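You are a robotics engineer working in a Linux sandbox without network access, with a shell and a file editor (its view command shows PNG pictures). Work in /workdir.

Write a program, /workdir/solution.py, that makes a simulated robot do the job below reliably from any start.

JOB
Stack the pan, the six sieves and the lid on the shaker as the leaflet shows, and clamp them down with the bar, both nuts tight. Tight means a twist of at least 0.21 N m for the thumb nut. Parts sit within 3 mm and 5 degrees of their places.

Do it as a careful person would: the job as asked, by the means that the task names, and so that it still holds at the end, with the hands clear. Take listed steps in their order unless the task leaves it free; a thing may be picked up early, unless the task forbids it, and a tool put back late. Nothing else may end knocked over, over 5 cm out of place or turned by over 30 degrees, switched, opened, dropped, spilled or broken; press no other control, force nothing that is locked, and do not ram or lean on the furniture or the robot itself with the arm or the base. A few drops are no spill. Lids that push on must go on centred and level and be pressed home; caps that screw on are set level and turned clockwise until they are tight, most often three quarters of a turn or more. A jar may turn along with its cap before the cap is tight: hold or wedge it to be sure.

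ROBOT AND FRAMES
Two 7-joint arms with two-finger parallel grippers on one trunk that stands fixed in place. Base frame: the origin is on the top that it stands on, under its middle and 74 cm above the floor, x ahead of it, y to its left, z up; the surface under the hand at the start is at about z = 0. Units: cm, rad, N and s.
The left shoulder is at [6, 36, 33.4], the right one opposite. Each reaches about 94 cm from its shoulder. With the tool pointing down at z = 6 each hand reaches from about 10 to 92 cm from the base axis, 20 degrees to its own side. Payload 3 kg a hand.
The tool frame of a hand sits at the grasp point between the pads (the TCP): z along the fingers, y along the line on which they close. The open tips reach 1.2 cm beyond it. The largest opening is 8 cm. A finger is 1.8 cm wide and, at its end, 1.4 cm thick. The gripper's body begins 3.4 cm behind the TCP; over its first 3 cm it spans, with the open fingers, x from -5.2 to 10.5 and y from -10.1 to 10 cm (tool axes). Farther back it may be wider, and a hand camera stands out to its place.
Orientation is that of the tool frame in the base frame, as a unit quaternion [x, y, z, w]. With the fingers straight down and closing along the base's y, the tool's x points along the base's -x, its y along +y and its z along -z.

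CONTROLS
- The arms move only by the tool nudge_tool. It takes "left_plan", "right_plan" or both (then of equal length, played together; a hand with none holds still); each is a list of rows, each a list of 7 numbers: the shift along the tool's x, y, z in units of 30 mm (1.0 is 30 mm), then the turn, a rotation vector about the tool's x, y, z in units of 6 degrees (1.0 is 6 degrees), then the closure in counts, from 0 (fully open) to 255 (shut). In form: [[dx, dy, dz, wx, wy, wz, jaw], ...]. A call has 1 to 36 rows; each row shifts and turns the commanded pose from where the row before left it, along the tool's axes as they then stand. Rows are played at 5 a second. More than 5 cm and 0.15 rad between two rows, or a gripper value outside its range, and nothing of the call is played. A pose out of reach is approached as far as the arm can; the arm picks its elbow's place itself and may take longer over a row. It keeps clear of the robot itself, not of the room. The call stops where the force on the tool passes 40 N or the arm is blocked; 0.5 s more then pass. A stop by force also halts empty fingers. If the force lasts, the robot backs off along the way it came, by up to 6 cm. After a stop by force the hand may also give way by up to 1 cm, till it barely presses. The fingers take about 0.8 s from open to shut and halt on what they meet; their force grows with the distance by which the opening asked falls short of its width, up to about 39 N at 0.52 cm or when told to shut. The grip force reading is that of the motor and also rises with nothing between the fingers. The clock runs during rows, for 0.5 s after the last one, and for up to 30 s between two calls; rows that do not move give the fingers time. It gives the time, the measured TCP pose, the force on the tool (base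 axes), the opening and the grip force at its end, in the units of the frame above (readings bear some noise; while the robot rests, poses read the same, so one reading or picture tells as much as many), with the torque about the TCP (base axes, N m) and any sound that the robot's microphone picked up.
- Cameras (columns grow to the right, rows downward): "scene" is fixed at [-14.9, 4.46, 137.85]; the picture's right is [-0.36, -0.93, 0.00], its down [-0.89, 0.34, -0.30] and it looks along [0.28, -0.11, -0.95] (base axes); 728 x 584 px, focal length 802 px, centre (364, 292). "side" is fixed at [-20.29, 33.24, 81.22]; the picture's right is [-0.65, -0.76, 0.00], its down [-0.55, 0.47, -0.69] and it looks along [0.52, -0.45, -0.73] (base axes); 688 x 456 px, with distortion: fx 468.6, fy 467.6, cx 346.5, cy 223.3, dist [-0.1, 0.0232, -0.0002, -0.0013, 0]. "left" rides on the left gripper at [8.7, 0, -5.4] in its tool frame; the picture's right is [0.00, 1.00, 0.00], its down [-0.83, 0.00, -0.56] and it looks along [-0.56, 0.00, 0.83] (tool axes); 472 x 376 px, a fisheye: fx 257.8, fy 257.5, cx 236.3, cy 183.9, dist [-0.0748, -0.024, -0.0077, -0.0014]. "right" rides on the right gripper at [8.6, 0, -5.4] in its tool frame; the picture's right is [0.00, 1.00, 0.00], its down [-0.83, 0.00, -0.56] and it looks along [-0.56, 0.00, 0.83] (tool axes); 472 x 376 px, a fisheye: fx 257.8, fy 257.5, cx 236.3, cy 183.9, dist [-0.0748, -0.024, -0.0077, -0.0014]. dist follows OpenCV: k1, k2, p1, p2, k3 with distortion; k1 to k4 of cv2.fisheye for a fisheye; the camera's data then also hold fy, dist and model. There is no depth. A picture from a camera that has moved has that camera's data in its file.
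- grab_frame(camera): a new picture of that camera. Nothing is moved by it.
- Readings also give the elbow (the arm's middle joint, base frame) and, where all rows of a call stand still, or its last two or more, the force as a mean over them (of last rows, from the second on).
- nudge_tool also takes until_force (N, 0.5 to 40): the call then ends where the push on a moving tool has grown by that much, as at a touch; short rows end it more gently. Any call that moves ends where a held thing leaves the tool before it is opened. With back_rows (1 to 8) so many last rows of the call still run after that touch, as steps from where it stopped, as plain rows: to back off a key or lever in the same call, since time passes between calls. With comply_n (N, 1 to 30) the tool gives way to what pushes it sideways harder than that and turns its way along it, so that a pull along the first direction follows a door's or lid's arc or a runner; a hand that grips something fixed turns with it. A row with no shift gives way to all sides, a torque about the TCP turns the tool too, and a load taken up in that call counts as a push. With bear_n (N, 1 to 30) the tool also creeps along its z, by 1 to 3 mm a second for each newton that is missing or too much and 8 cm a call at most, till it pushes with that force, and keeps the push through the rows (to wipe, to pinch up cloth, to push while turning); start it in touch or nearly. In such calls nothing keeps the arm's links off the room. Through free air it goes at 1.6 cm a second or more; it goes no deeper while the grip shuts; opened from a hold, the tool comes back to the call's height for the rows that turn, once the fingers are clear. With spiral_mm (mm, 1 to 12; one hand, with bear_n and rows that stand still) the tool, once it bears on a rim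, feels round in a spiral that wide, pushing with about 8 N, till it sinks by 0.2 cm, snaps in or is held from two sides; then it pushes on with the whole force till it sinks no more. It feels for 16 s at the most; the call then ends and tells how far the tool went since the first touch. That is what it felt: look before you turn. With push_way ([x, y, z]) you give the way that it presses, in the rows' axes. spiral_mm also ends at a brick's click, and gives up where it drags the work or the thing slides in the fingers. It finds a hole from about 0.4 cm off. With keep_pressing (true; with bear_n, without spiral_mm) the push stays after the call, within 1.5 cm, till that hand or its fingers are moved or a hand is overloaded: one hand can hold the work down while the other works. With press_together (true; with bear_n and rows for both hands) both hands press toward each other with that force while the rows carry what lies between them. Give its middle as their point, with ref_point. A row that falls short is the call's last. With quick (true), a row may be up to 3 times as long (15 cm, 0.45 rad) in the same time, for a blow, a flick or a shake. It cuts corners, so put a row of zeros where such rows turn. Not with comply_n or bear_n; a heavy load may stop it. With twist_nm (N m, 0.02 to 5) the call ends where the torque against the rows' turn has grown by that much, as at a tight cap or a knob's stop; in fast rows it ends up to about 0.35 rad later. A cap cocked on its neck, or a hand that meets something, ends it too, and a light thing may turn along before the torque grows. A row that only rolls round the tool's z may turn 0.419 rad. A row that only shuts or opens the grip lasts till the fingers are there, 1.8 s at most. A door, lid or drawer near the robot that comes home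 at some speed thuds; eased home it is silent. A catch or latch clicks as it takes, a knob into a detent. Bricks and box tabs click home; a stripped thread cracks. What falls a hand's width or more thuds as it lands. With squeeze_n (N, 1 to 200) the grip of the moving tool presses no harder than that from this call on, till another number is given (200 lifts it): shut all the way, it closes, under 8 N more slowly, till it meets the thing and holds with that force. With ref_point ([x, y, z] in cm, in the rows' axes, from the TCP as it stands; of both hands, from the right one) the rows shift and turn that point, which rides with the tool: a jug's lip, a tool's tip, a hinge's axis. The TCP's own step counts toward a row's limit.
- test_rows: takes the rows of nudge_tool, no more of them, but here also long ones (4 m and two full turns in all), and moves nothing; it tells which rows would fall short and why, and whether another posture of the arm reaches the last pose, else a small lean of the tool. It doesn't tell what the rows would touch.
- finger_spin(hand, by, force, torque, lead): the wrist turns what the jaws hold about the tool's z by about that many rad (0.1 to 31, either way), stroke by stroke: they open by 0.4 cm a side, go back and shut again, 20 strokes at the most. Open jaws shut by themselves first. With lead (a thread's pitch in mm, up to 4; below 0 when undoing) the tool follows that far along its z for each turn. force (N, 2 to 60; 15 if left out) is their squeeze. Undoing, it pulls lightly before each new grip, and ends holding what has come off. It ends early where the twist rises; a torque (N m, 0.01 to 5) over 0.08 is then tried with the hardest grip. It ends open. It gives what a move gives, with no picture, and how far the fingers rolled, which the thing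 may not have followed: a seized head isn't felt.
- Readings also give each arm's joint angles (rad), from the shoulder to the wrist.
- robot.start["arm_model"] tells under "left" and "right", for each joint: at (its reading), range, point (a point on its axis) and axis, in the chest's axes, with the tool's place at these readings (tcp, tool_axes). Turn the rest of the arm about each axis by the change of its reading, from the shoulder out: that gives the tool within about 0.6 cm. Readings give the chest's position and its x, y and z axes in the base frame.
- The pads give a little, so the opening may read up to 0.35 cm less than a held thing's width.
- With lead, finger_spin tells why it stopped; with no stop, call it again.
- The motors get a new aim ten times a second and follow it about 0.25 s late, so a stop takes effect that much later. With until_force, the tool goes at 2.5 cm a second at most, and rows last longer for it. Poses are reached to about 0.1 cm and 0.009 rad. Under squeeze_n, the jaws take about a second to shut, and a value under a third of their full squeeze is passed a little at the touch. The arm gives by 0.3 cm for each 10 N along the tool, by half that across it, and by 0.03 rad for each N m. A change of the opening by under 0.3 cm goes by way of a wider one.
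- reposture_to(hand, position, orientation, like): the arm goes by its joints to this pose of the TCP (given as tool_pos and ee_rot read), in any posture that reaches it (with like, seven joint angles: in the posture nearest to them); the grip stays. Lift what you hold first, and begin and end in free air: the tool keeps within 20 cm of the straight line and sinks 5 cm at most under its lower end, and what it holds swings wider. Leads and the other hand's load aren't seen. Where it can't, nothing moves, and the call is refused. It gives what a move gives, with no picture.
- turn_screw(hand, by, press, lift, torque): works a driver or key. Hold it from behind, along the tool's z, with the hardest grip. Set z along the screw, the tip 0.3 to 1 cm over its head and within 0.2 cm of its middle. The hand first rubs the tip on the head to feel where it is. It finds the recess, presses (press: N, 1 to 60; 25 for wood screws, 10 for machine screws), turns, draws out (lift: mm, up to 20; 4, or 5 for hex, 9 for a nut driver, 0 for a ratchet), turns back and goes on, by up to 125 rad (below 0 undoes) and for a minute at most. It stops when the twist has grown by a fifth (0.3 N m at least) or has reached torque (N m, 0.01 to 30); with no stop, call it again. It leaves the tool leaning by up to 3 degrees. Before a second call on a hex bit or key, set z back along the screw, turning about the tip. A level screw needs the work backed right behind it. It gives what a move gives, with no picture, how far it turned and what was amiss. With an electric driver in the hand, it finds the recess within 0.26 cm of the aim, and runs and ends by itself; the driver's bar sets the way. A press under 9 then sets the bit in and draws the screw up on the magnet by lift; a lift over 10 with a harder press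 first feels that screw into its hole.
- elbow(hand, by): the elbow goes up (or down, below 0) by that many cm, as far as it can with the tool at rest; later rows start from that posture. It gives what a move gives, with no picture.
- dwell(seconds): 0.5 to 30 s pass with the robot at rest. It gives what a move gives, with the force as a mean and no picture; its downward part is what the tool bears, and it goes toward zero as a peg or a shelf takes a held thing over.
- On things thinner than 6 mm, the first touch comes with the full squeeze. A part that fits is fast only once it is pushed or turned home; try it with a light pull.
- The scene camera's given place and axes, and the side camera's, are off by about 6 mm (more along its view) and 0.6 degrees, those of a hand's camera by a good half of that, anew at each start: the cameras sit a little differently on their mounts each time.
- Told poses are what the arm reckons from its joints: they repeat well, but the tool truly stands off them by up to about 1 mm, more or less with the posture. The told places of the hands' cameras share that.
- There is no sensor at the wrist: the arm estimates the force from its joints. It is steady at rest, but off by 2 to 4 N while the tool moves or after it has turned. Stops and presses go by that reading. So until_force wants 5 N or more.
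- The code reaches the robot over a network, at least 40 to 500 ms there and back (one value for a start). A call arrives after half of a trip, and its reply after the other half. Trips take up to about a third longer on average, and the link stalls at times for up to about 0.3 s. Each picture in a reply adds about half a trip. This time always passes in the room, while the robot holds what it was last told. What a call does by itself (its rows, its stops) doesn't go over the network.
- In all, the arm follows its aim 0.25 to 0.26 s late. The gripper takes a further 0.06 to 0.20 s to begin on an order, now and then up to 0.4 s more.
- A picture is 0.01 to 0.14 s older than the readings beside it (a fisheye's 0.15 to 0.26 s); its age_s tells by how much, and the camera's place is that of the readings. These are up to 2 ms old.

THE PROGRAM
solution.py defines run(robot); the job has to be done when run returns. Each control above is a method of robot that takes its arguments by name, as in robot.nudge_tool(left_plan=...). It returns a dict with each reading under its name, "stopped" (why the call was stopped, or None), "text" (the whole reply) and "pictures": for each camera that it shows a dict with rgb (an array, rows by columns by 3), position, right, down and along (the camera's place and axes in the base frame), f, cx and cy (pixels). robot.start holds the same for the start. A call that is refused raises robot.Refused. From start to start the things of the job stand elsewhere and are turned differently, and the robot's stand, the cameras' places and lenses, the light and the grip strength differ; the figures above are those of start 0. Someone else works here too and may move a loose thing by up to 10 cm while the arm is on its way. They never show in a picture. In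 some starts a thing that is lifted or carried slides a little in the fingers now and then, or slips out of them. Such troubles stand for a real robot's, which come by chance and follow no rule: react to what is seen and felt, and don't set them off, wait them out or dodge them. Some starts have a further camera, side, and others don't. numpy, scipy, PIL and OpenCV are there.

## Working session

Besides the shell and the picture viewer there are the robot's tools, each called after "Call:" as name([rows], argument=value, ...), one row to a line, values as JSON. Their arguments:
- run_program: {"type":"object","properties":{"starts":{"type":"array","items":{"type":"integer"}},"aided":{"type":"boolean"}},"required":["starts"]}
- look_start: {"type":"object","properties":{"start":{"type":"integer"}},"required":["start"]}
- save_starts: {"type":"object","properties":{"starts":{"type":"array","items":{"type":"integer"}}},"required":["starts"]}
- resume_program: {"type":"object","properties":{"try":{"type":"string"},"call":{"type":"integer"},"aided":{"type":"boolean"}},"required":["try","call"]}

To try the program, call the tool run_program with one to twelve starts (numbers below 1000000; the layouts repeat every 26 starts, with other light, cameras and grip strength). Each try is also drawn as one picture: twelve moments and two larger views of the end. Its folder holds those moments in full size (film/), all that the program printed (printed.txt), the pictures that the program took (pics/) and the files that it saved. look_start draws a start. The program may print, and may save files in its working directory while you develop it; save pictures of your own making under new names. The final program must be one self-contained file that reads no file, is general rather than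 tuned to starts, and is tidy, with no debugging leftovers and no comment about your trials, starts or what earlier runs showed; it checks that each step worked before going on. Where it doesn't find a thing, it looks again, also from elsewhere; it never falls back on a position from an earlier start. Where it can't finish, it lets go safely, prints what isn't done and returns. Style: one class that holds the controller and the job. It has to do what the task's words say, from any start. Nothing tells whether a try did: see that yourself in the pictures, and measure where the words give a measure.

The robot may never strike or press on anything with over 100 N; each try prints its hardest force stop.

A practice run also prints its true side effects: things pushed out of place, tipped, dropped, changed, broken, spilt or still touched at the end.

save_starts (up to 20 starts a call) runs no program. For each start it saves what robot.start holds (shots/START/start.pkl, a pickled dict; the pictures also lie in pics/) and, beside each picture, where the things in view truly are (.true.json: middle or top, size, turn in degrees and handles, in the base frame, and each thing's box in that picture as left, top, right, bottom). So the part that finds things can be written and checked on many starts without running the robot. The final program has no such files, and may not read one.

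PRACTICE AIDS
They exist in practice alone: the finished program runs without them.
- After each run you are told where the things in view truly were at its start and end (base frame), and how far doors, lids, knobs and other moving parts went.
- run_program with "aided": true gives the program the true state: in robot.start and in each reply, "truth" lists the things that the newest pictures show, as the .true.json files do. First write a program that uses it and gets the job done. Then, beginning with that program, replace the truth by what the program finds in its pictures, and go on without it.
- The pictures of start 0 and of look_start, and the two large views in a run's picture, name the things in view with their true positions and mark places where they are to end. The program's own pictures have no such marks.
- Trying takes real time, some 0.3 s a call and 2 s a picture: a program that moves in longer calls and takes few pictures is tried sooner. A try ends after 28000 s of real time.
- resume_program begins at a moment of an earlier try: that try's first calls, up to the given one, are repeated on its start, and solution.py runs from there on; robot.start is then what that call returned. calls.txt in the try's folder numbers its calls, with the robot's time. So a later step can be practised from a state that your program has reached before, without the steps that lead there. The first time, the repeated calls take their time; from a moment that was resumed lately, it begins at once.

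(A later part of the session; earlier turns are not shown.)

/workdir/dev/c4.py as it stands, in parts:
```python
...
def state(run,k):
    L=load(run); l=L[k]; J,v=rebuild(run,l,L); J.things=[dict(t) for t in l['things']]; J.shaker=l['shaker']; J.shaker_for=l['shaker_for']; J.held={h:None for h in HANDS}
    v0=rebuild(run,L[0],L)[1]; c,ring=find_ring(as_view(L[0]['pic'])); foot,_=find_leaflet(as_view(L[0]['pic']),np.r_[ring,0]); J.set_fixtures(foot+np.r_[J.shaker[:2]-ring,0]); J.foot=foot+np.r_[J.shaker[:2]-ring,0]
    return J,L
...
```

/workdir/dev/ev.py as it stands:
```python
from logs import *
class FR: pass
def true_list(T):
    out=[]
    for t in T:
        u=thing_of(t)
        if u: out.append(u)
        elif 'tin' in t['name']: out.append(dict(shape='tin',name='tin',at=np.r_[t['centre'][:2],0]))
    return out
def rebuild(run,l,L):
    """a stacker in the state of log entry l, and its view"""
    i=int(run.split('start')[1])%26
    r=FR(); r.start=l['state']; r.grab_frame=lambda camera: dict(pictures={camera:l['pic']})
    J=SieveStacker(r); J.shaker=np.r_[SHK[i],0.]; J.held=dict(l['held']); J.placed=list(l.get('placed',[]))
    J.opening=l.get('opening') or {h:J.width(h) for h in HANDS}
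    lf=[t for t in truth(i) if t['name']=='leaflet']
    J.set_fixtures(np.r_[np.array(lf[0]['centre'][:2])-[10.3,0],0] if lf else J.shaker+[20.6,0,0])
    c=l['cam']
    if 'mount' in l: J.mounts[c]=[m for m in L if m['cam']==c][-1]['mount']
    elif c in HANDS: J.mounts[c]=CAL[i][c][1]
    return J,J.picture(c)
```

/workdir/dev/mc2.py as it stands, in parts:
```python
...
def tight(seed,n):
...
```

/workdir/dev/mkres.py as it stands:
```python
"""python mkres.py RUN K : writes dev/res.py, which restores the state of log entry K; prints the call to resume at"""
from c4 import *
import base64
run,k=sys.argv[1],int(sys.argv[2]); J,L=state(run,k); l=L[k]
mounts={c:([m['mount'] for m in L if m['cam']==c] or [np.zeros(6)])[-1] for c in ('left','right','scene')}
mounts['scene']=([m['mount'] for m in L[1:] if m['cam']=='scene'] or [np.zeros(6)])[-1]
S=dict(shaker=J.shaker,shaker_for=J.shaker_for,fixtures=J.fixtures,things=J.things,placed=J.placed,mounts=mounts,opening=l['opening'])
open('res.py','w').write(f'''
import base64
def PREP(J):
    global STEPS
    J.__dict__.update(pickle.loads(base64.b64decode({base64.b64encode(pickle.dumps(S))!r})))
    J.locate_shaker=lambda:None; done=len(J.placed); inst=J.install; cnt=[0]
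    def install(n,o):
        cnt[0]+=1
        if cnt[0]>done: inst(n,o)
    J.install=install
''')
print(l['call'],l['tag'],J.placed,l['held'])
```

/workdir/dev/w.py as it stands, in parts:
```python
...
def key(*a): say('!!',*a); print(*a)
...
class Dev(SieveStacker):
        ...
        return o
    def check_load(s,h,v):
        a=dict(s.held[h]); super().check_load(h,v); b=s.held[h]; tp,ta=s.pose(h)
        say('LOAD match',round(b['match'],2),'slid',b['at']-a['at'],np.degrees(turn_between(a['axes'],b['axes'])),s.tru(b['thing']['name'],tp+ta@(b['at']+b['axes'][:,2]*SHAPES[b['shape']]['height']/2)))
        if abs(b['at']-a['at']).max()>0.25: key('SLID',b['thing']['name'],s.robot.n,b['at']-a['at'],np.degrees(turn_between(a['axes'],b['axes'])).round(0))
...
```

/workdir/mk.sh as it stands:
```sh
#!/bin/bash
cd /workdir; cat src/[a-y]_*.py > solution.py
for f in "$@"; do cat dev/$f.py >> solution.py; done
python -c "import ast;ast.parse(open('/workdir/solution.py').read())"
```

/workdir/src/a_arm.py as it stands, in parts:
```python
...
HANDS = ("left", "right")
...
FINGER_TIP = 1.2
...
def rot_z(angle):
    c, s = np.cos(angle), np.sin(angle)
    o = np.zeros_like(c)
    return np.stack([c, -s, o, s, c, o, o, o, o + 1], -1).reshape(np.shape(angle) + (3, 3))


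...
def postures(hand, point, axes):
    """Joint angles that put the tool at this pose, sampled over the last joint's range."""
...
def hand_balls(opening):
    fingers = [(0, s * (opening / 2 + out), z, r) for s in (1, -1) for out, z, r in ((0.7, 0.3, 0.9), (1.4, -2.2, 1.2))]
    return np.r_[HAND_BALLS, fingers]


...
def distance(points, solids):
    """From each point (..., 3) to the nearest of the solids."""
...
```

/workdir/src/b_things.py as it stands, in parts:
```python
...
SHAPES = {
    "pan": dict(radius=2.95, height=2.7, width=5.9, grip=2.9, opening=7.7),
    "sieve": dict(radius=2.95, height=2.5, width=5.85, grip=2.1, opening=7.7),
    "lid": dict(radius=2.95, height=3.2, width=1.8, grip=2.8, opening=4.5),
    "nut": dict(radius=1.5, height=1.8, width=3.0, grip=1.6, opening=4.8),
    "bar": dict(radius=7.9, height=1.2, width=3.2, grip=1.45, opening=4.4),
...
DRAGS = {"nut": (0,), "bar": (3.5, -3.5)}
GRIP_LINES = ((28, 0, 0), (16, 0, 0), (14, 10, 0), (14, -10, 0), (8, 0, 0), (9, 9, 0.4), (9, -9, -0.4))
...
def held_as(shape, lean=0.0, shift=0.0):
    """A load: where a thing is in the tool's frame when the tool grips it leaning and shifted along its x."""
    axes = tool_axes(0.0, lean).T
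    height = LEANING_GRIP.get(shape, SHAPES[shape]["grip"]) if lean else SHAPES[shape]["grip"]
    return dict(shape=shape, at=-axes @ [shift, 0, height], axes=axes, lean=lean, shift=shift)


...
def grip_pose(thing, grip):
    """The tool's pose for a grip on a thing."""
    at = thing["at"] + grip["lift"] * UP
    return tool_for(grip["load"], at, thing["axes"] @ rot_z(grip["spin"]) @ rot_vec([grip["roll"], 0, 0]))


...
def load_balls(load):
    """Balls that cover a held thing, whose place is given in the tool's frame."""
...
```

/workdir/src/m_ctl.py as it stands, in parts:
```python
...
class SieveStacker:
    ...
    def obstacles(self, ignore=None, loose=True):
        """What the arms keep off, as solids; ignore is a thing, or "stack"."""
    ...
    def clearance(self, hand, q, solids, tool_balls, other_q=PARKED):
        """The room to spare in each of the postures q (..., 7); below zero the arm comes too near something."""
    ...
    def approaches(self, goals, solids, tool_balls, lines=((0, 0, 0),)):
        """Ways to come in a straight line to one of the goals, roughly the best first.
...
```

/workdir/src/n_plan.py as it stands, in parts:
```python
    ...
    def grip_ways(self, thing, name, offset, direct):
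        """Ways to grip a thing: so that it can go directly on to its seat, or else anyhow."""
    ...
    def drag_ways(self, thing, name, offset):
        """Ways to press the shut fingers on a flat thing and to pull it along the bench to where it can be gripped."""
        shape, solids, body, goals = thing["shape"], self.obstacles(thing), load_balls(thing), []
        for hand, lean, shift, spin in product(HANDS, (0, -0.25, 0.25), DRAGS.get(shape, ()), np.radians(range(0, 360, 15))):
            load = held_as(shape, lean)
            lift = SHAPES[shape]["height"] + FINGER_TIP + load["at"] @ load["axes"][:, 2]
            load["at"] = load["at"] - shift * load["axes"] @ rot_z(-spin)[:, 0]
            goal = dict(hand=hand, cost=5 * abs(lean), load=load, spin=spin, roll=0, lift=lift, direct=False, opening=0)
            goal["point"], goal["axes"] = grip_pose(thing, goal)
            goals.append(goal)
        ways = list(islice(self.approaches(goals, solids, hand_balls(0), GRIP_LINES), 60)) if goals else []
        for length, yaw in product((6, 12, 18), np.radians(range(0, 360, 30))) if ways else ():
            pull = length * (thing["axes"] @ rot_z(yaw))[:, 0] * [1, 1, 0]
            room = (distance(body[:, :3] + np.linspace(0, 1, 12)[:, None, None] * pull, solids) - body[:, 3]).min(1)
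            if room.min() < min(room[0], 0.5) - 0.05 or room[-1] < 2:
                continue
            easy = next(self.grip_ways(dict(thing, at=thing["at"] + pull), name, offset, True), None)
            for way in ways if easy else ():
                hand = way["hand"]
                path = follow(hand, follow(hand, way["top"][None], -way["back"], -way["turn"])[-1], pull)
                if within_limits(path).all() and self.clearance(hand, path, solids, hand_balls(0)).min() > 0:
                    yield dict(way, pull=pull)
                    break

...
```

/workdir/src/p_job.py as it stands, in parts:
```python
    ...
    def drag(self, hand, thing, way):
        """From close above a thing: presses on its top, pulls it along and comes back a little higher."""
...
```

```bash
cd /workdir/dev; cat > c7.py <<'E'
from mc2 import *
for seed,n in ((3,'nut'),(40,'nut'),(58,'nut'),(0,'bar'),(72,'bar')):
    J,thing,d,e=tight(seed,n); shape=n; solids=J.obstacles(thing); res=[]; goals=[]
    for hand,lean, shift, spin in product(HANDS,(0, -0.25, 0.25,-.5,.5), DRAGS.get(shape, ()), np.radians(range(0, 360, 15))):
            load = held_as(shape, lean)
            lift = SHAPES[shape]["height"] + FINGER_TIP + load["at"] @ load["axes"][:, 2]
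            load["at"] = load["at"] - shift * load["axes"] @ rot_z(-spin)[:, 0]
            goal = dict(hand=hand, cost=5 * abs(lean), load=load, spin=spin, roll=0, lift=lift, direct=False, opening=0)
            p,a=goal["point"], goal["axes"] = grip_pose(thing, goal); goals.append(goal)
            tb=hand_balls(0); b=p+tb[:,:3]@a.T
            d=np.array([distance(b,[s])-tb[:,3] for s in solids]); i,j=np.unravel_index(d.argmin(),d.shape)
            if hand=='left': res.append((d.min().round(2),lean,shift,round(np.degrees(spin)),p-thing['at'],'solid',solids[i][:6].round(1),'ball',tb[j]))
    print(seed,n,J.shaker,thing['at'],len(list(islice(J.approaches(goals,solids,hand_balls(0),GRIP_LINES),60))))
    for r in sorted(res,key=lambda r:-r[0])[:4]: print('   ',*r)
E
python c7.py
```

```text
3 nut [31.  26.5  0. ] [34.47 36.96  0.  ] 26
    0.92 0.5 0 270 [0. 0. 3.] solid [31.  26.5  0.   7.   8.5  4.5] ball [0.  0.7 0.3 0.9]
    0.74 0.5 0 255 [0. 0. 3.] solid [31.  26.5  0.   7.   8.5  4.5] ball [0.  0.7 0.3 0.9]
    0.74 0.5 0 285 [0. 0. 3.] solid [31.  26.5  0.   7.   8.5  4.5] ball [ 0.  -0.7  0.3  0.9]
    0.59 0.5 0 240 [0. 0. 3.] solid [31.  26.5  0.   7.   8.5  4.5] ball [0.  0.7 0.3 0.9]
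40 nut [31.   6.5  0. ] [35.83 -3.65  0.  ] 60
    0.61 0.5 0 90 [0. 0. 3.] solid [31.   6.5  0.   7.   8.5  4.5] ball [0.  0.7 0.3 0.9]
    0.48 0.25 0 90 [0. 0. 3.] solid [31.   6.5  0.   1.5  6.2 22.6] ball [-3.7  0.5 -6.   1.6]
    0.43 -0.5 0 255 [0. 0. 3.] solid [31.   6.5  0.   7.   8.5  4.5] ball [ 0.  -0.7  0.3  0.9]
    0.43 0.5 0 75 [0. 0. 3.] solid [31.   6.5  0.   7.   8.5  4.5] ball [0.  0.7 0.3 0.9]
58 nut [31.  16.5  0. ] [27.88  5.98  0.  ] 60
    0.98 0.5 0 90 [0. 0. 3.] solid [31.  16.5  0.   7.   8.5  4.5] ball [0.  0.7 0.3 0.9]
    0.8 0.5 0 75 [0. 0. 3.] solid [31.  16.5  0.   7.   8.5  4.5] ball [0.  0.7 0.3 0.9]
    0.8 0.5 0 105 [0. 0. 3.] solid [31.  16.5  0.   7.   8.5  4.5] ball [ 0.  -0.7  0.3  0.9]
    0.65 0.5 0 60 [0. 0. 3.] solid [31.  16.5  0.   7.   8.5  4.5] ball [0.  0.7 0.3 0.9]
0 bar [26.  31.5  0. ] [38.39 34.16  0.  ] 60
    2.76 -0.5 3.5 270 [-0.83  3.4   2.4 ] solid [63.1 23.5  7.4 10.  21.  16.4] ball [-3.7 -0.5 -6.   1.6]
    2.73 -0.5 3.5 240 [-0.83  3.4   2.4 ] solid [63.1 23.5  7.4 10.  21.  16.4] ball [-3.7  0.5 -6.   1.6]
    2.67 -0.5 3.5 255 [-0.83  3.4   2.4 ] solid [63.1 23.5  7.4 10.  21.  16.4] ball [-3.7 -0.5 -6.   1.6]
    2.66 -0.5 3.5 285 [-0.83  3.4   2.4 ] solid [63.1 23.5  7.4 10.  21.  16.4] ball [ 0.  -8.6 -5.2  1.9]
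72 bar [31.  -8.5  0. ] [41.89 -7.68  0.  ] 60
    1.85 -0.5 -3.5 60 [-0.8   3.41  2.4 ] solid [31.  -8.5  0.   7.   8.5  4.5] ball [ 0.  -0.7  0.3  0.9]
    1.71 0 -3.5 255 [-0.8   3.41  2.4 ] solid [31.  -8.5  0.   4.7  7.7  5.6] ball [-3.7  0.5 -6.   1.6]
    1.64 -0.5 3.5 105 [ 0.8  -3.41  2.4 ] solid [ 67.4 -13.3   7.4  10.   21.   16.4] ball [ 0.  -8.6 -5.2  1.9]
    1.62 -0.5 3.5 60 [ 0.8  -3.41  2.4 ] solid [ 67.4 -13.3   7.4  10.   21.   16.4] ball [-3.7  0.5 -6.   1.6]
```

```bash
cd /workdir/dev; cat > c7.py <<'E'
from mc2 import *
for seed,n in ((3,'nut'),(58,'nut'),(0,'bar'),(72,'bar')):
    J,thing,d,e=tight(seed,n); shape=n; solids=J.obstacles(thing); res=[]; goals=[]; body=load_balls(thing)
    print(seed,n,J.shaker,thing['at'],J.fixtures[-1][:3])
    for length, yaw in product((6, 12, 18), np.radians(range(0, 360, 30))):
            pull = length * (thing["axes"] @ rot_z(yaw))[:, 0] * [1, 1, 0]
            room = (distance(body[:, :3] + np.linspace(0, 1, 12)[:, None, None] * pull, solids) - body[:, 3]).min(1)
            ok=not(room.min() < min(room[0], 0.5) - 0.05 or room[-1] < 2)
            if room.min()>room[0]-1.5: print('  ',pull,room[0].round(2),room.min().round(2),room[-1].round(2),ok and bool(next(J.grip_ways(dict(thing, at=thing["at"] + pull), n, 6.2*(n=='nut'), True), None)))
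E
python c7.py
```

```text
3 nut [31.  26.5  0. ] [34.47 36.96  0.  ] [68.05 31.75  7.36]
   [6. 0. 0.] 0.46 0.46 1.66 False
   [5.2 3.  0. ] 0.46 0.46 3.74 True
   [3.  5.2 0. ] 0.46 0.46 5.66 True
   [0. 6. 0.] 0.46 0.46 5.42 True
   [-3.   5.2  0. ] 0.46 0.46 4.16 True
   [-5.2  3.   0. ] 0.46 0.16 2.04 False
   [-6.  0.  0.] 0.46 -1.02 0.1 False
   [12.  0.  0.] 0.46 0.46 1.31 False
   [10.39  6.    0.  ] 0.46 0.46 2.74 True
   [ 6.   10.39  0.  ] 0.46 0.46 6.99 True
   [ 0. 12.  0.] 0.46 0.46 11.21 True
   [-6.   10.39  0.  ] 0.46 0.46 9.46 True
   [-10.39   6.     0.  ] 0.46 0.16 6.46 False
   [-12.   0.   0.] 0.46 -1.02 0.99 False
   [ 9.   15.59  0.  ] 0.46 0.46 3.9 True
   [ 0. 18.  0.] 0.46 0.46 13.09 True
   [-9.   15.59  0.  ] 0.46 0.46 15.18 True
   [-15.59   9.     0.  ] 0.46 0.16 10.6 False
   [-18.   0.   0.] 0.46 -1.02 6.28 False
58 nut [31.  16.5  0. ] [27.88  5.98  0.  ] [69.98 12.09  7.36]
   [6. 0. 0.] 0.52 -0.97 0.45 False
   [-6.  0.  0.] 0.52 0.52 1.43 False
   [-5.2 -3.   0. ] 0.52 0.52 3.69 True
   [-3.  -5.2  0. ] 0.52 0.52 5.72 True
   [-0. -6.  0.] 0.52 0.52 5.36 True
   [ 3.  -5.2  0. ] 0.52 0.52 4.22 True
   [ 5.2 -3.   0. ] 0.52 0.02 2.18 False
   [12.  0.  0.] 0.52 -0.97 1.26 False
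   [-12.   0.   0.] 0.52 0.52 6.87 True
   [-10.39  -6.     0.  ] 0.52 0.52 8.83 True
   [ -6.   -10.39   0.  ] 0.52 0.52 11.09 True
   [ -0. -12.   0.] 0.52 0.52 11.2 True
   [  6.   -10.39   0.  ] 0.52 0.52 9.57 True
   [10.39 -6.    0.  ] 0.52 0.09 6.53 False
   [18.  0.  0.] 0.52 -0.97 3.82 False
   [-18.   0.   0.] 0.52 0.52 4.25 False
   [-15.59  -9.     0.  ] 0.52 0.52 5.36 False
   [ -9.   -15.59   0.  ] 0.52 0.52 13.88 True
   [ -0. -18.   0.] 0.52 0.52 17.14 True
   [  9.   -15.59   0.  ] 0.52 0.52 12.56 True
   [15.59 -9.    0.  ] 0.52 0.02 6.06 False
0 bar [26.  31.5  0. ] [38.39 34.16  0.  ] [63.14 23.48  7.36]
   [-1.43  5.83  0.  ] 2.1 2.04 2.05 False
   [ 1.43 -5.83  0.  ] 2.1 1.26 1.26 False
   [1.68 5.76 0.  ] 2.1 1.45 1.45 False
   [-2.86 11.65  0.  ] 2.1 2.04 2.23 False
   [-4.29 17.48  0.  ] 2.1 2.04 4.31 False
72 bar [31.  -8.5  0. ] [41.89 -7.68  0.  ] [ 67.36 -13.28   7.36]
   [ 1.37 -5.84  0.  ] 0.65 0.65 1.96 False
   [ 4.11 -4.37  0.  ] 0.65 -0.68 -0.68 False
   [4.37 4.11 0.  ] 0.65 -0.71 -0.71 False
   [1.73 5.74 0.  ] 0.65 0.65 1.92 False
   [-1.37  5.84  0.  ] 0.65 0.23 0.43 False
   [  2.75 -11.68   0.  ] 0.65 0.45 0.45 False
   [ 3.46 11.49  0.  ] 0.65 0.37 0.37 False
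   [-2.75 11.68  0.  ] 0.65 0.23 0.23 False
   [-4.12 17.52  0.  ] 0.65 0.23 2.1 False
```

```bash
cd /workdir; python - <<'E'
def sub(f,a,b):
    s=open(f).read(); assert s.count(a)==1,(f,a,s.count(a)); open(f,'w').write(s.replace(a,b))
sub('src/n_plan.py','product(HANDS, (0, -0.25, 0.25), DRAGS','product(HANDS, (0, -0.25, 0.25, -0.5, 0.5), DRAGS')
sub('src/n_plan.py','product((6, 12, 18), np.radians(range(0, 360, 30))) if ways','product((7, 14, 21), np.radians(range(0, 360, 10))) if ways')
sub('src/n_plan.py','length * (thing["axes"] @ rot_z(yaw))[:, 0] * [1, 1, 0]','length * rot_z(yaw)[:, 0]')
sub('src/n_plan.py','''thing["at"] + pull), name, offset, True), None)''','''thing["at"] + pull), name, offset, False), None)''')
E
cd dev;  OMP_NUM_THREADS=1 OPENBLAS_NUM_THREADS=1 timeout 570 python mc2.py 250 nut bar
```

```text
('nut', None, 161, [-10.3, -1.8], 0, 1.8, 29.6)
('nut', None, 168, [8.6, 0.1], 0, 0.1, 8.8)
('nut', None, 218, [-6.8, -10.1], 0, 0.1, 26.2)
nut 3 fail 13 drag of 250 49
bar 0 fail 14 drag of 250 113
```

```bash
cd /workdir/dev; cat > c7.py <<'E'
from mc2 import *
for seed,n in ((161,'nut'),(168,'nut'),(218,'nut')):
    J,thing,d,e=tight(seed,n); shape=n; solids=J.obstacles(thing); res=[]; goals=[]
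    for hand,lean, shift, spin in product(HANDS,(0, -0.25, 0.25,-.5,.5), DRAGS.get(shape, ()), np.radians(range(0, 360, 15))):
            load = held_as(shape, lean)
            lift = SHAPES[shape]["height"] + FINGER_TIP + load["at"] @ load["axes"][:, 2]
            goal = dict(hand=hand, cost=5 * abs(lean), load=load, spin=spin, roll=0, lift=lift, direct=False, opening=0)
            p,a=goal["point"], goal["axes"] = grip_pose(thing, goal); goals.append(goal)
            tb=hand_balls(0); b=p+tb[:,:3]@a.T
            d=np.array([distance(b,[s])-tb[:,3] for s in solids]); i,j=np.unravel_index(d.argmin(),d.shape)
            q=postures(hand,p,a); cl=J.clearance(hand,q,solids,tb).max() if len(q) else -9
            res.append((d.min().round(2),round(cl,2),hand,lean,shift,round(np.degrees(spin)),'solid',solids[i][:6].round(1),'ball',tb[j]))
    print(seed,n,J.shaker,thing['at'],len(list(islice(J.approaches(goals,solids,hand_balls(0),GRIP_LINES),60))))
    for r in sorted(res,key=lambda r:-r[1])[:5]: print('   ',*r)
E
python c7.py
```

```text
161 nut [26.   1.5  0. ] [15.72 -0.27  0.  ] 14
    0.95 0.35 left 0.25 0 30 solid [-2.   0.   9.3  8.7  2.4  0.5] ball [ 5.5  0.  -8.3  1.6]
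    0.95 0.35 right 0.25 0 30 solid [-2.   0.   9.3  8.7  2.4  0.5] ball [ 5.5  0.  -8.3  1.6]
    0.68 0.08 left 0.25 0 330 solid [-2.   0.   9.3  8.7  2.4  0.5] ball [ 9.   0.  -6.4  1.9]
    0.68 0.08 right 0.25 0 330 solid [-2.   0.   9.3  8.7  2.4  0.5] ball [ 9.   0.  -6.4  1.9]
    0.27 -0.33 left 0 0 30 solid [-2.   0.   9.3  8.7  2.4  0.5] ball [ 9.   0.  -6.4  1.9]
168 nut [31.   6.5  0. ] [39.62  6.58  0.  ] 0
    0.25 -0.07 left 0.5 0 150 solid [31.   6.5  0.   7.   8.5  4.5] ball [0.  0.7 0.3 0.9]
    0.25 -0.07 right 0.5 0 150 solid [31.   6.5  0.   7.   8.5  4.5] ball [0.  0.7 0.3 0.9]
    0.1 -0.5 left 0.5 0 210 solid [67.4 12.4  7.4 10.  21.  16.4] ball [ 9.   0.  -6.4  1.9]
    0.1 -0.5 right 0.5 0 210 solid [67.4 12.4  7.4 10.  21.  16.4] ball [ 9.   0.  -6.4  1.9]
    0.09 -0.51 left -0.5 0 45 solid [31.   6.5  0.   1.5  6.2 22.6] ball [ 0.   8.6 -5.2  1.9]
218 nut [31.  46.5  0. ] [24.15 36.4   0.  ] 0
    -0.01 -0.61 left 0 0 45 solid [31.  46.5  0.   1.5  6.2 22.6] ball [-3.7 -0.5 -6.   1.6]
    -0.01 -0.61 right 0 0 45 solid [31.  46.5  0.   1.5  6.2 22.6] ball [-3.7 -0.5 -6.   1.6]
    -0.43 -0.68 right -0.25 0 180 solid [31.  46.5  0.   7.   8.5  4.5] ball [ 0.  -1.4 -2.2  1.2]
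    -0.47 -0.72 left 0 0 180 solid [31.  46.5  0.   7.   8.5  4.5] ball [ 0.  -1.4 -2.2  1.2]
    -0.47 -0.72 right 0 0 180 solid [31.  46.5  0.   7.   8.5  4.5] ball [ 0.  -1.4 -2.2  1.2]
```

```bash
cd /workdir/dev; cat >> w.py <<'E'
E
python - <<'E'
s=open('w.py').read()
s=s.replace("    def check_load(s,h,v):","    def drag(s,h,t,w):\n        a=t['at'].copy(); super().drag(h,t,w); key('DRAG',t['name'],s.robot.n,a,w['pull'],t['at'],'lean',w['load']['lean'])\n    def check_load(s,h,v):",1)
open('w.py','w').write(s)
E
python mkres.py 030_start18 63; cd ..; ./mk.sh w res; sed -n '270,275p' runs/030_start18/calls.txt
```

```text
272 searches ['pan', 'purple', 'blue', 'green', 'yellow', 'orange', 'red', 'lid'] {'left': None, 'right': None}
270 465.4 s nudge_tool
271 468.2 s reposture_to
272 468.3 s grab_frame
273 470.1 s grab_frame
274 472.2 s grab_frame
275 477.4 s reposture_to
```

Call:
resume_program(try="030_start18", call=272, aided=true)

```text
start 18: the program ran to its end; ended at 544 s after 35 calls; force stops 0; side effects: none; picture: runs/032_start18/film.png
truly, at the start (base frame, cm): catch pan middle [21.3, -1.7, 1.4], turned -115.0 degrees; purple sieve middle [29.3, 35.8, 1.3], turned -97.0 degrees; blue sieve middle [16.4, 19.5, 1.3], turned -149.0 degrees; green sieve middle [20.6, -11.4, 1.3], turned 75.0 degrees; yellow sieve middle [50.8, 49.4, 1.3], turned -85.0 degrees; orange sieve middle [27.3, 50.5, 1.3], turned 129.0 degrees; red sieve middle [35.0, 1.7, 1.3], turned 34.0 degrees; sieve lid middle [37.9, -10.1, 1.6], turned -44.0 degrees; clamp bar middle [43.5, 15.9, 0.6], turned -77.0 degrees; thumb nut middle [48.6, -17.6, 0.9], turned 62.0 degrees; thumb nut middle [25.1, -21.8, 0.9], turned -19.0 degrees; leaflet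 middle [61.2, 16.2, 13.3], turned -86.0 degrees; iron powder tin middle [65.0, -28.5, 4.5], turned -96.0 degrees; bar rest middle [43.0, 40.0, 0.7], turned -90.0 degrees
truly, at the end (base frame, cm): catch pan middle [31.0, 16.5, 6.8], turned 137.0 degrees; purple sieve middle [31.0, 16.5, 8.9], turned -178.0 degrees; blue sieve middle [30.9, 16.6, 10.9], turned -81.0 degrees; green sieve middle [30.9, 16.6, 12.9], turned 22.0 degrees; yellow sieve middle [31.0, 16.5, 14.9], turned 161.0 degrees; orange sieve middle [31.0, 16.5, 16.9], turned 72.0 degrees; red sieve middle [31.0, 16.6, 18.9], turned 13.0 degrees; sieve lid middle [30.9, 16.6, 21.2], turned -5.0 degrees; clamp bar middle [43.5, 15.9, 0.6], turned -77.0 degrees; thumb nut middle [48.6, -17.6, 0.9], turned 62.0 degrees; thumb nut middle [25.1, -21.8, 0.9], turned -19.0 degrees
Stopped: the bar was not found within reach. Not done: bar, nut, nut.
clock 544 calls 35 pics 15 cpu 27
```

```bash
cd /workdir; cat runs/032_start18/moves.txt | cut -c1-200 | head -40; cd dev; python - <<'E'
from c4 import *
J,L=state('030_start18',63); print([(t['name'],t['at'],t.get('misses')) for t in J.things])
E
```

```text
1 PIC 0 scene searches
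   note + [] - []
2 PIC 1 left searches
   note + [] - []
3 PIC 2 right searches
   note + [] - []
4 repos r [23.81, -4.77, 30.01] w 3.0 F [1.2, -0.6, 0.6] t477 dt477.1 dq0.00  
REACH look_at ('right', array([23.82, -4.75, 30.  ]), 'lean', None, None, array([0., 0., 0.]), np.float64(4.6)) cpu 0.1
5 PIC 3 right look_at
   note + [] - []
6 repos r [37.29, -9.39, 30.0] w 3.0 F [-0.1, 0.7, -0.7] t480 dt3.3 dq0.00  
REACH look_at ('right', array([37.23, -9.34, 30.  ]), 'lean', None, None, array([0., 0., 0.]), np.float64(4.2)) cpu 0.1
7 PIC 4 right look_at
   note + [] - []
8 repos r [46.69, -9.32, 30.0] w 3.0 F [-0.7, 0.1, 0.4] t484 dt3.8 dq0.05  
REACH look_at ('right', array([46.69, -9.34, 30.  ]), 'lean', None, None, array([0., 0., 0.]), np.float64(4.2)) cpu 0.1
9 PIC 5 right look_at
   note + [] - []
10 repos r [19.35, 20.63, 30.04] w 3.0 F [0.1, 0.4, -0.4] t489 dt5.0 dq0.03  
REACH look_at ('right', array([19.23, 20.66, 30.  ]), 'lean', None, None, array([0., 0., 0.]), np.float64(4.5)) cpu 0.2
11 PIC 6 right look_at
   note + [] - []
12 repos r [31.13, 18.93, 30.06] w 3.0 F [1.3, -0.2, -0.1] t492 dt3.0 dq0.01  
REACH look_at ('right', array([30.96, 18.98, 30.  ]), 'lean', None, None, array([0., 0., 0.]), np.float64(4.4)) cpu 0.1
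13 PIC 7 right look_at
   note + [] - []
14 repos r [19.76, -36.07, 73.32] w 3.0 F [1.2, -0.3, 1.2] t497 dt5.0 dq0.01  
15 repos l [42.1, 37.75, 30.02] w 4.41 F [0.6, -0.9, -1.7] t500 dt2.6 dq0.01  
REACH look_at ('left', array([42.1 , 37.79, 30.  ]), 'lean', None, None, array([0., 0., 0.]), np.float64(4.3)) cpu 0.2
16 PIC 8 left look_at
   note + [] - []
17 repos l [41.15, 10.81, 30.85] w 4.41 F [-1.1, 1.3, -0.6] t504 dt4.0 dq0.01  
18 repos l [19.3, -12.59, 30.07] w 4.41 F [-2.2, 0.5, -3.2] t506 dt2.5 dq0.04  
REACH look_at ('left', array([ 19.23, -12.62,  30.  ]), 'lean', None, None, array([0., 0., 0.]), np.float64(4.4)) cpu 0.2
19 PIC 9 left look_at
   note + [] - []
20 repos l [37.09, -12.69, 29.97] w 4.41 F [-1.5, 0.1, -0.8] t510 dt4.1 dq0.04  
REACH look_at ('left', array([ 37.23, -12.62,  30.  ]), 'lean', None, None, array([0., 0., 0.]), np.float64(4.3)) cpu 0.2
21 PIC 10 left look_at
   note + [] - []
[('tin', array([ 64.5 , -28.25,   0.  ]), None), ('nut', array([ 48.49, -17.42,   0.  ]), None), ('nut', array([ 24.87, -21.75,   0.  ]), None), ('bar', array([43.48, 16.13, -0.13]), 6), ('rest', array([42., 40.,  0.]), None)]
```

```bash
cd /workdir/dev; sed -i "s/^mounts={c:/J.things=[dict(t,misses=0) for t in J.things]\nmounts={c:/" mkres.py; python mkres.py 030_start18 63; cd ..; ./mk.sh w res
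```

```text
272 searches ['pan', 'purple', 'blue', 'green', 'yellow', 'orange', 'red', 'lid'] {'left': None, 'right': None}
```

Call:
resume_program(try="030_start18", call=272, aided=true)

```text
start 18: the program ran to its end; ended at 652 s after 87 calls; force stops 0; side effects: none; picture: runs/033_start18/film.png
truly, at the start (base frame, cm): catch pan middle [21.3, -1.7, 1.4], turned -115.0 degrees; purple sieve middle [29.3, 35.8, 1.3], turned -97.0 degrees; blue sieve middle [16.4, 19.5, 1.3], turned -149.0 degrees; green sieve middle [20.6, -11.4, 1.3], turned 75.0 degrees; yellow sieve middle [50.8, 49.4, 1.3], turned -85.0 degrees; orange sieve middle [27.3, 50.5, 1.3], turned 129.0 degrees; red sieve middle [35.0, 1.7, 1.3], turned 34.0 degrees; sieve lid middle [37.9, -10.1, 1.6], turned -44.0 degrees; clamp bar middle [43.5, 15.9, 0.6], turned -77.0 degrees; thumb nut middle [48.6, -17.6, 0.9], turned 62.0 degrees; thumb nut middle [25.1, -21.8, 0.9], turned -19.0 degrees; leaflet middle [61.2, 16.2, 13.3], turned -86.0 degrees; iron powder tin middle [65.0, -28.5, 4.5], turned -96.0 degrees; bar rest middle [43.0, 40.0, 0.7], turned -90.0 degrees
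truly, at the end (base frame, cm): catch pan middle [31.0, 16.5, 6.8], turned 137.0 degrees; purple sieve middle [31.0, 16.5, 8.9], turned -178.0 degrees; blue sieve middle [30.9, 16.6, 10.9], turned -81.0 degrees; green sieve middle [30.9, 16.6, 12.9], turned 22.0 degrees; yellow sieve middle [31.0, 16.5, 14.9], turned 161.0 degrees; orange sieve middle [31.0, 16.5, 16.9], turned 72.0 degrees; red sieve middle [31.0, 16.6, 18.9], turned 13.0 degrees; sieve lid middle [30.9, 16.6, 21.2], turned -5.0 degrees; clamp bar middle [44.7, 22.5, 0.6], turned -77.0 degrees; thumb nut middle [48.6, -17.6, 0.9], turned 62.0 degrees; thumb nut middle [25.1, -21.8, 0.9], turned -19.0 degrees
DRAG bar 9 [43.51 15.97  0.02] [1.22 6.89 0.  ] [44.73 22.7   0.02] lean -0.25
NOTAKE bar 11; NOTAKE bar 19; NOTAKE bar 27; NOTAKE bar 35; NOTAKE bar 42; NOTAKE bar 47; Stopped: the bar was not found within reach. Not done: bar, nut, nut.
clock 652 calls 87 pics 27 cpu 51
```

```bash
cd /workdir; cat runs/033_start18/moves.txt | cut -c1-230 | head -80
```

```text
FIND bar bar[43.5 16.1] {} 0
1 repos l [44.26, 12.69, 30.28] w 4.41 F [0.8, -1.8, -1.2] t472 dt472.0 dq0.03  
REACH fetch ('left', array([44.3 , 12.72,  2.25]), 'lean', -14, False, array([ 0.,  0., 28.]), np.float64(2.3)) cpu 1.2
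2 PIC 0 left take
   note + [] - []
3 nudge l [44.3, 12.73, 9.23] w 0.0 F [2.7, -1.9, -1.1] t476 dt3.6  
4 PIC 1 left examine
   note + [] - []
EXAMINE True bar[43.5 16. ] [43.51 15.97  0.02] TRUE-fit [ 0.   -0.06 -0.02] tilt 0
5 nudge l [44.36, 12.59, 4.34] w 0.0 F [1.0, -2.2, -1.5] t478 dt2.8  
6 nudge l [44.37, 12.58, 2.56] w 0.0 F [1.2, 0.1, 1.3] t482 dt3.7 stopped in row 15 (left hand): the force on the tool changed by as much as was asked; the  
7 nudge l [45.53, 19.28, 2.54] w 0.0 F [-0.4, -1.8, 10.4] t485 dt3.2  
8 nudge l [45.31, 19.23, 3.63] w 0.0 F [0.4, 0.4, -1.3] t486 dt0.8  
9 nudge l [44.12, 12.42, 3.5] w 0.0 F [0.5, 3.4, 0.1] t487 dt1.0  
!! DRAG bar 9 [43.51 15.97  0.02] [1.22 6.89 0.  ] [44.73 22.7   0.02] lean -0.25
10 nudge l [44.09, 12.49, 9.02] w 0.0 F [0.0, 0.1, -2.1] t488 dt1.2  
11 nudge l [43.98, 12.68, 29.85] w 0.0 F [0.5, 0.1, -0.2] t490 dt1.8  
TAKE bar False
!! NOTAKE bar
FIND bar bar[44.7 22.7] {} 1
12 repos l [42.95, 28.86, 29.87] w 0.0 F [2.9, -3.1, 0.3] t493 dt2.6 dq0.03  
REACH fetch ('left', array([42.96, 28.84,  1.86]), 'lean', -30, False, array([ 0.,  0., 28.]), np.float64(8.4)) cpu 0.3
13 PIC 2 left take
   note + [] - []
14 nudge l [42.94, 28.86, 8.84] w 4.39 F [4.9, -0.8, 0.1] t496 dt3.4  
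15 PIC 3 left examine
   note + [] - []
EXAMINE True bar[44.7 22.5] [44.7  22.54  0.09] TRUE-fit [ 0.02 -0.03 -0.09] tilt 0
16 nudge l [42.93, 28.69, 5.4] w 4.39 F [1.8, -1.8, 0.2] t499 dt2.7  
17 nudge l [42.9, 28.68, 2.1] w 4.39 F [1.8, -0.1, -0.5] t501 dt2.5 stopped in row 8 (left hand): the force on the tool changed by as much as was asked; the c 
18 nudge l [42.83, 28.69, 8.87] w 4.39 F [1.8, -0.8, -1.6] t503 dt1.4  
19 nudge l [42.87, 28.88, 29.84] w 4.39 F [0.3, 1.8, -2.2] t505 dt2.0  
TAKE bar False
!! NOTAKE bar
FIND bar bar[44.7 22.5] {} 2
20 repos l [42.92, 28.7, 29.91] w 4.39 F [-0.4, 2.4, -2.6] t506 dt1.2 dq0.01  
REACH fetch ('left', array([42.94, 28.69,  1.93]), 'lean', -30, False, array([ 0.,  0., 28.]), np.float64(8.0)) cpu 0.1
21 PIC 4 left take
   note + [] - []
22 nudge l [42.93, 28.7, 8.92] w 4.39 F [0.6, 1.7, -0.1] t510 dt3.8  
23 PIC 5 left examine
   note + [] - []
EXAMINE True bar[44.6 22.5] [44.62 22.53 -0.01] TRUE-fit [ 0.09 -0.02  0.01] tilt 0
24 nudge l [42.83, 28.71, 5.32] w 4.39 F [0.7, 2.3, -0.5] t513 dt3.5  
25 nudge l [42.83, 28.66, 2.09] w 4.39 F [-0.5, -2.7, 1.4] t516 dt2.5 stopped in row 8 (left hand): the force on the tool changed by as much as was asked; the c 
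26 nudge l [42.85, 28.7, 8.9] w 4.39 F [-0.5, -2.1, -2.5] t517 dt1.4  
27 nudge l [42.76, 28.77, 29.91] w 4.39 F [0.0, -3.2, -0.8] t519 dt2.0  
TAKE bar False
!! NOTAKE bar
FIND bar bar[44.6 22.5] {} 3
28 repos l [42.87, 28.73, 29.81] w 4.39 F [0.2, -2.0, 1.7] t521 dt1.5 dq0.01  
REACH fetch ('left', array([42.87, 28.67,  1.85]), 'lean', -30, False, array([ 0.,  0., 28.]), np.float64(8.0)) cpu 0.1
29 PIC 6 left take
   note + [] - []
30 nudge l [42.93, 28.7, 8.89] w 4.39 F [0.4, -1.8, 0.2] t524 dt3.6  
31 PIC 7 left examine
   note + [] - []
EXAMINE True bar[44.7 22.5] [44.68 22.53  0.1 ] TRUE-fit [ 0.03 -0.02 -0.1 ] tilt 0
32 nudge l [42.98, 28.71, 5.46] w 4.39 F [-0.6, 0.1, 1.0] t528 dt3.4  
33 nudge l [42.91, 28.7, 2.07] w 4.39 F [0.8, -1.3, 2.4] t530 dt2.5 stopped in row 8 (left hand): the force on the tool changed by as much as was asked; the c 
34 nudge l [42.88, 28.68, 8.92] w 4.39 F [-0.1, -2.1, -1.9] t532 dt1.4  
35 nudge l [42.75, 28.77, 29.84] w 4.39 F [-0.4, -4.0, -3.2] t533 dt1.8  
TAKE bar False
!! NOTAKE bar
FIND bar bar[44.7 22.5] {} 4
36 repos l [38.28, 30.59, 10.79] w 4.39 F [-1.7, 1.3, 0.6] t536 dt2.6 dq0.06  
37 repos l [50.9, 36.71, 37.93] w 4.39 F [-2.9, 0.0, -1.8] t539 dt2.8 dq0.03  
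38 repos l [42.92, 28.7, 29.92] w 4.39 F [-2.8, 1.7, 1.3] t540 dt1.3 dq0.05  
REACH fetch ('left', array([42.92, 28.67,  1.95]), 'lean', 15, False, array([ 0.,  0., 28.]), np.float64(9.4)) cpu 0.1
39 PIC 8 left take
   note + [] - []
40 nudge l [43.01, 28.66, 8.95] w 4.39 F [-2.7, 0.3, 2.0] t544 dt4.4  
41 PIC 9 left examine
   note + [] - []
EXAMINE True bar[44.7 22.5] [44.69 22.5   0.03] TRUE-fit [ 0.01 -0.   -0.03] tilt 0
42 nudge l [42.93, 28.63, 29.97] w 4.39 F [-2.2, 0.3, 0.2] t550 dt5.1  
TAKE bar False
!! NOTAKE bar
FIND bar bar[44.7 22.5] {} 5
43 repos l [42.97, 28.65, 29.78] w 4.39 F [-1.8, 0.4, 0.1] t551 dt1.7 dq0.01  
```

```bash
cd /workdir; grep -H "ASIDE" runs/0{22,24,29,30}_*/moves.txt | cut -c1-80; grep -H -A2 "FIND bar" runs/0{22,24,29,30}_*/moves.txt | grep -v "FIND\|repos\|^--" | cut -c1-200; for d in runs/0{22,24,29,30}_*; do echo -n "$d "; grep -A12 "FIND bar" $d/moves.txt | grep "REACH fetch" | cut -c1-160; done; cat dev/mc.py | head -0
```

```text
runs/022_start1/moves.txt:!! ASIDE lid 251
runs/022_start1/moves.txt:!! ASIDE bar 288
runs/022_start4/moves.txt:!! ASIDE orange 195
runs/022_start5/moves.txt:!! ASIDE red 266
runs/022_start5/moves.txt:!! ASIDE bar 340
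runs/022_start5/moves.txt:!! ASIDE nut 407
runs/024_start0/moves.txt:!! ASIDE bar 218
runs/024_start0/moves.txt:!! ASIDE nut 259
runs/024_start0/moves.txt:!! ASIDE nut 280
runs/024_start14/moves.txt:!! ASIDE pan 46
runs/024_start14/moves.txt:!! ASIDE purple 91
runs/024_start14/moves.txt:!! ASIDE green 150
runs/024_start14/moves.txt:!! ASIDE nut 357
runs/024_start15/moves.txt:!! ASIDE purple 57
runs/024_start15/moves.txt:!! ASIDE yellow 141
runs/024_start15/moves.txt:!! ASIDE red 257
runs/024_start15/moves.txt:!! ASIDE nut 456
runs/024_start21/moves.txt:!! ASIDE purple 67
runs/024_start21/moves.txt:!! ASIDE yellow 153
runs/024_start21/moves.txt:!! ASIDE orange 211
runs/024_start22/moves.txt:!! ASIDE pan 39
runs/024_start22/moves.txt:!! ASIDE blue 98
runs/024_start22/moves.txt:!! ASIDE green 138
runs/024_start22/moves.txt:!! ASIDE orange 197
runs/024_start22/moves.txt:!! ASIDE bar 290
runs/024_start22/moves.txt:!! ASIDE nut 331
runs/024_start25/moves.txt:!! ASIDE green 129
runs/024_start25/moves.txt:!! ASIDE orange 190
runs/024_start25/moves.txt:!! ASIDE nut 383
runs/024_start7/moves.txt:!! ASIDE pan 44
runs/024_start8/moves.txt:!! ASIDE orange 171
runs/029_start10/moves.txt:!! ASIDE yellow 161
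runs/029_start13/moves.txt:!! ASIDE bar 236
runs/029_start2/moves.txt:!! ASIDE pan 46
runs/029_start3/moves.txt:!! ASIDE nut 239
runs/029_start9/moves.txt:!! ASIDE bar 247
runs/030_start10/moves.txt:!! ASIDE yellow 144
runs/030_start11/moves.txt:!! ASIDE bar 216
runs/030_start16/moves.txt:!! ASIDE orange 149
runs/030_start19/moves.txt:!! ASIDE nut 283
runs/030_start23/moves.txt:!! ASIDE nut 297
runs/030_start24/moves.txt:!! ASIDE nut 258
runs/022_start1/moves.txt-REACH fetch ('right', array([10.74, 10.27,  1.77]), 'lean', 0, False, array([ 0.,  0., 28.]), np.float64(4.9)) cpu 0.6
runs/022_start5/moves.txt-REACH fetch ('left', array([41.04, 28.53,  1.45]), 'lean', 0, True, array([ 0.,  0., 28.]), np.float64(2.0)) cpu 0.2
runs/022_start5/moves.txt-REACH fetch ('left', array([41.29, 28.49,  1.41]), 'lean', 0, True, array([ 0.,  0., 28.]), np.float64(2.0)) cpu 0.1
runs/024_start0/moves.txt-REACH fetch ('left', array([45.6 ,  5.51,  1.36]), 'lean', 0, False, array([ 0.,  0., 28.]), np.float64(3.3)) cpu 0.7
runs/024_start15/moves.txt-REACH fetch ('left', array([33.88, 67.83,  1.43]), 'lean', -15, True, array([ 0.,  0., 28.]), np.float64(5.1)) cpu 0.2
runs/024_start8/moves.txt-REACH fetch ('left', array([35.12, 27.33,  2.16]), 'lean', 0, True, array([ 0.,  0., 28.]), np.float64(2.5)) cpu 0.6
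runs/029_start10/moves.txt-REACH fetch ('left', array([52.67, 39.01,  1.39]), 'lean', 0, True, array([ 0.,  0., 28.]), np.float64(1.6)) cpu 0.5
runs/029_start12/moves.txt-REACH fetch ('right', array([28.4 , 35.39,  2.05]), 'lean', 0, True, array([ 9.96, -0.88, 14.  ]), np.float64(2.7)) cpu 0.7
runs/029_start2/moves.txt-REACH fetch ('left', array([41.93,  3.2 ,  1.29]), 'lean', 0, True, array([ 0.,  0., 28.]), np.float64(2.6)) cpu 0.6
runs/029_start3/moves.txt-REACH fetch ('left', array([41.72, 35.52,  1.43]), 'lean', 0, True, array([ 0.,  0., 28.]), np.float64(1.8)) cpu 0.6
runs/029_start9/moves.txt-REACH fetch ('left', array([44.21, 28.06,  1.38]), 'lean', 0, True, array([ 0.,  0., 28.]), np.float64(3.8)) cpu 0.6
runs/029_start9/moves.txt-REACH fetch ('left', array([42.21, 28.4 ,  1.43]), 'lean', 0, True, array([ 0.,  0., 28.]), np.float64(5.2)) cpu 0.2
runs/029_start9/moves.txt-REACH fetch ('left', array([50.37, 27.01,  1.43]), 'lean', 0, False, array([ 0.,  0., 28.]), np.float64(3.0)) cpu 0.6
runs/029_start9/moves.txt-REACH fetch ('left', array([ 40.96, -31.51,   1.45]), 'lean', 0, True, array([ 0.,  0., 28.]), np.float64(1.6)) cpu 0.2
runs/030_start10/moves.txt-REACH fetch ('left', array([52.46, 38.95,  1.29]), 'lean', 0, True, array([ 0.,  0., 28.]), np.float64(1.6)) cpu 0.7
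runs/030_start11/moves.txt-REACH fetch ('right', array([24.98, 16.55,  1.45]), 'lean', 0, True, array([ 0.,  0., 28.]), np.float64(2.5)) cpu 0.1
runs/030_start17/moves.txt-REACH fetch ('left', array([49.93, 27.06,  1.46]), 'lean', 15, True, array([ 0.,  0., 28.]), np.float64(4.6)) cpu 0.5
runs/030_start18/moves.txt-REACH fetch None cpu 0.5
runs/030_start18/moves.txt-!! NOREACH fetch 264
runs/030_start18/moves.txt-REACH fetch None cpu 0.1
runs/030_start18/moves.txt-!! NOREACH fetch 270
runs/030_start20/moves.txt-REACH fetch ('right', array([41.19, 27.14,  2.7 ]), 'lean', 0, True, array([ 0.,  0., 28.]), np.float64(2.4)) cpu 0.4
runs/030_start24/moves.txt-REACH fetch ('left', array([45.21, 15.44,  2.83]), 'lean', 0, True, array([ 0.,  0., 28.]), np.float64(1.7)) cpu 0.7
runs/022_start1 REACH fetch ('right', array([10.74, 10.27,  1.77]), 'lean', 0, False, array([ 0.,  0., 28.]), np.float64(4.9)) cpu 0.6
REACH fetch ('left', array([ 32.94, -30.37,   1.45]), 'lean', 0, True, array([ 0.,  0., 28.]), np.float64(2.4)) cpu 0.2
runs/022_start4 REACH fetch ('left', array([49.59, 29.18,  1.41]), 'lean', 0, True, array([ 0.,  0., 28.]), np.float64(2.2)) cpu 0.6
runs/022_start5 REACH fetch ('left', array([46.62,  6.16,  2.51]), 'lean', 15, False, array([ 0.,  0., 28.]), np.float64(5.6)) cpu 0.6
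REACH fetch ('left', array([41.04, 28.53,  1.45]), 'lean', 0, True, array([ 0.,  0., 28.]), np.float64(2.0)) cpu 0.2
REACH fetch ('left', array([41.29, 28.49,  1.41]), 'lean', 0, True, array([ 0.,  0., 28.]), np.float64(2.0)) cpu 0.1
runs/024_start0 REACH fetch ('left', array([45.6 ,  5.51,  1.36]), 'lean', 0, False, array([ 0.,  0., 28.]), np.float64(3.3)) cpu 0.7
REACH fetch ('right', array([28.91, 11.53,  1.45]), 'lean', 0, True, array([ 0.,  0., 28.]), np.float64(2.8)) cpu 0.4
runs/024_start14 REACH fetch ('left', array([34.08, 44.14,  1.39]), 'lean', -15, True, array([ 0.,  0., 28.]), np.float64(3.7)) cpu 0.7
runs/024_start15 REACH fetch ('left', array([33.88, 67.83,  1.43]), 'lean', -15, True, array([ 0.,  0., 28.]), np.float64(5.1)) cpu 0.2
runs/024_start21 REACH fetch ('left', array([41.91, 57.58,  2.24]), 'lean', 0, True, array([ 0.,  0., 28.]), np.float64(6.3)) cpu 0.4
runs/024_start22 REACH fetch ('left', array([44.77, 66.4 ,  2.66]), 'lean', 0, False, array([ 0.,  0., 28.]), np.float64(1.2)) cpu 0.7
REACH fetch ('right', array([20.14, -0.49,  1.45]), 'lean', 0, True, array([ 0.,  0., 28.]), np.float64(2.5)) cpu 0.1
runs/024_start25 REACH fetch ('right', array([28.28, 39.88,  2.39]), 'lean', 15, True, array([ 0.,  0., 28.]), np.float64(4.5)) cpu 0.7
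runs/024_start7 REACH fetch ('left', array([45.94, 38.18,  1.93]), 'lean', 0, True, array([ 0.,  0., 28.]), np.float64(3.5)) cpu 0.6
runs/024_start8 REACH fetch ('left', array([35.12, 27.33,  2.16]), 'lean', 0, True, array([ 0.,  0., 28.]), np.float64(2.5)) cpu 0.6
runs/029_start10 REACH fetch ('left', array([52.67, 39.01,  1.39]), 'lean', 0, True, array([ 0.,  0., 28.]), np.float64(1.6)) cpu 0.5
runs/029_start11 runs/029_start12 REACH fetch ('right', array([28.4 , 35.39,  2.05]), 'lean', 0, True, array([ 9.96, -0.88, 14.  ]), np.float64(2.7)) cpu 0.7
runs/029_start13 REACH fetch ('left', array([48.6 , 40.08,  1.37]), 'lean', 0, False, array([ 0.,  0., 28.]), np.float64(3.6)) cpu 0.7
REACH fetch ('right', array([37.06, -7.56,  1.45]), 'lean', 0, True, array([ 0.,  0., 28.]), np.float64(2.1)) cpu 0.1
runs/029_start2 REACH fetch ('left', array([41.93,  3.2 ,  1.29]), 'lean', 0, True, array([ 0.,  0., 28.]), np.float64(2.6)) cpu 0.6
runs/029_start3 REACH fetch ('left', array([41.72, 35.52,  1.43]), 'lean', 0, True, array([ 0.,  0., 28.]), np.float64(1.8)) cpu 0.6
runs/029_start6 REACH fetch ('right', array([37.3 , 31.17,  1.91]), 'lean', 0, True, array([ 0.,  0., 28.]), np.float64(3.0)) cpu 0.4
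runs/029_start9 REACH fetch ('left', array([44.21, 28.06,  1.38]), 'lean', 0, True, array([ 0.,  0., 28.]), np.float64(3.8)) cpu 0.6
REACH fetch ('left', array([42.21, 28.4 ,  1.43]), 'lean', 0, True, array([ 0.,  0., 28.]), np.float64(5.2)) cpu 0.2
REACH fetch ('left', array([46.19, 27.79,  1.42]), 'lean', 0, True, array([ 0.,  0., 28.]), np.float64(5.6)) cpu 0.2
REACH fetch ('left', array([50.37, 27.01,  1.43]), 'lean', 0, False, array([ 0.,  0., 28.]), np.float64(3.0)) cpu 0.6
REACH fetch ('left', array([ 40.96, -31.51,   1.45]), 'lean', 0, True, array([ 0.,  0., 28.]), np.float64(1.6)) cpu 0.2
runs/030_start10 REACH fetch ('left', array([52.46, 38.95,  1.29]), 'lean', 0, True, array([ 0.,  0., 28.]), np.float64(1.6)) cpu 0.7
REACH fetch ('left', array([51.67, 39.05,  1.43]), 'lean', 0, True, array([ 0.,  0., 28.]), np.float64(1.6)) cpu 0.1
runs/030_start11 REACH fetch ('right', array([26.41, 13.53,  1.79]), 'lean', 0, False, array([ 0.,  0., 28.]), np.float64(4.8)) cpu 1.1
REACH fetch ('right', array([24.98, 16.55,  1.45]), 'lean', 0, True, array([ 0.,  0., 28.]), np.float64(2.5)) cpu 0.1
runs/030_start16 REACH fetch ('left', array([29.07, 43.46,  1.38]), 'lean', 0, True, array([ 8.08, -3.95,  9.  ]), np.float64(6.6)) cpu 0.7
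runs/030_start17 REACH fetch ('left', array([49.93, 27.06,  1.46]), 'lean', 15, True, array([ 0.,  0., 28.]), np.float64(4.6)) cpu 0.5
runs/030_start18 REACH fetch None cpu 0.5
!! NOREACH fetch 264
REACH fetch ('left', array([63.83, 48.26,  2.48]), 'lean', 0, False, array([ 0.,  0., 28.]), np.float64(4.8)) cpu 0.2
REACH fetch None cpu 0.1
!! NOREACH fetch 270
runs/030_start19 REACH fetch ('left', array([54.81, 36.42,  1.36]), 'lean', 0, True, array([ 0.,  0., 28.]), np.float64(2.6)) cpu 0.8
runs/030_start20 REACH fetch ('right', array([41.19, 27.14,  2.7 ]), 'lean', 0, True, array([ 0.,  0., 28.]), np.float64(2.4)) cpu 0.4
runs/030_start23 REACH fetch ('right', array([43.56, 17.42,  2.72]), 'lean', 0, True, array([ 0.,  0., 28.]), np.float64(2.3)) cpu 0.5
runs/030_start24 REACH fetch ('left', array([45.21, 15.44,  2.83]), 'lean', 0, True, array([ 0.,  0., 28.]), np.float64(1.7)) cpu 0.7
```

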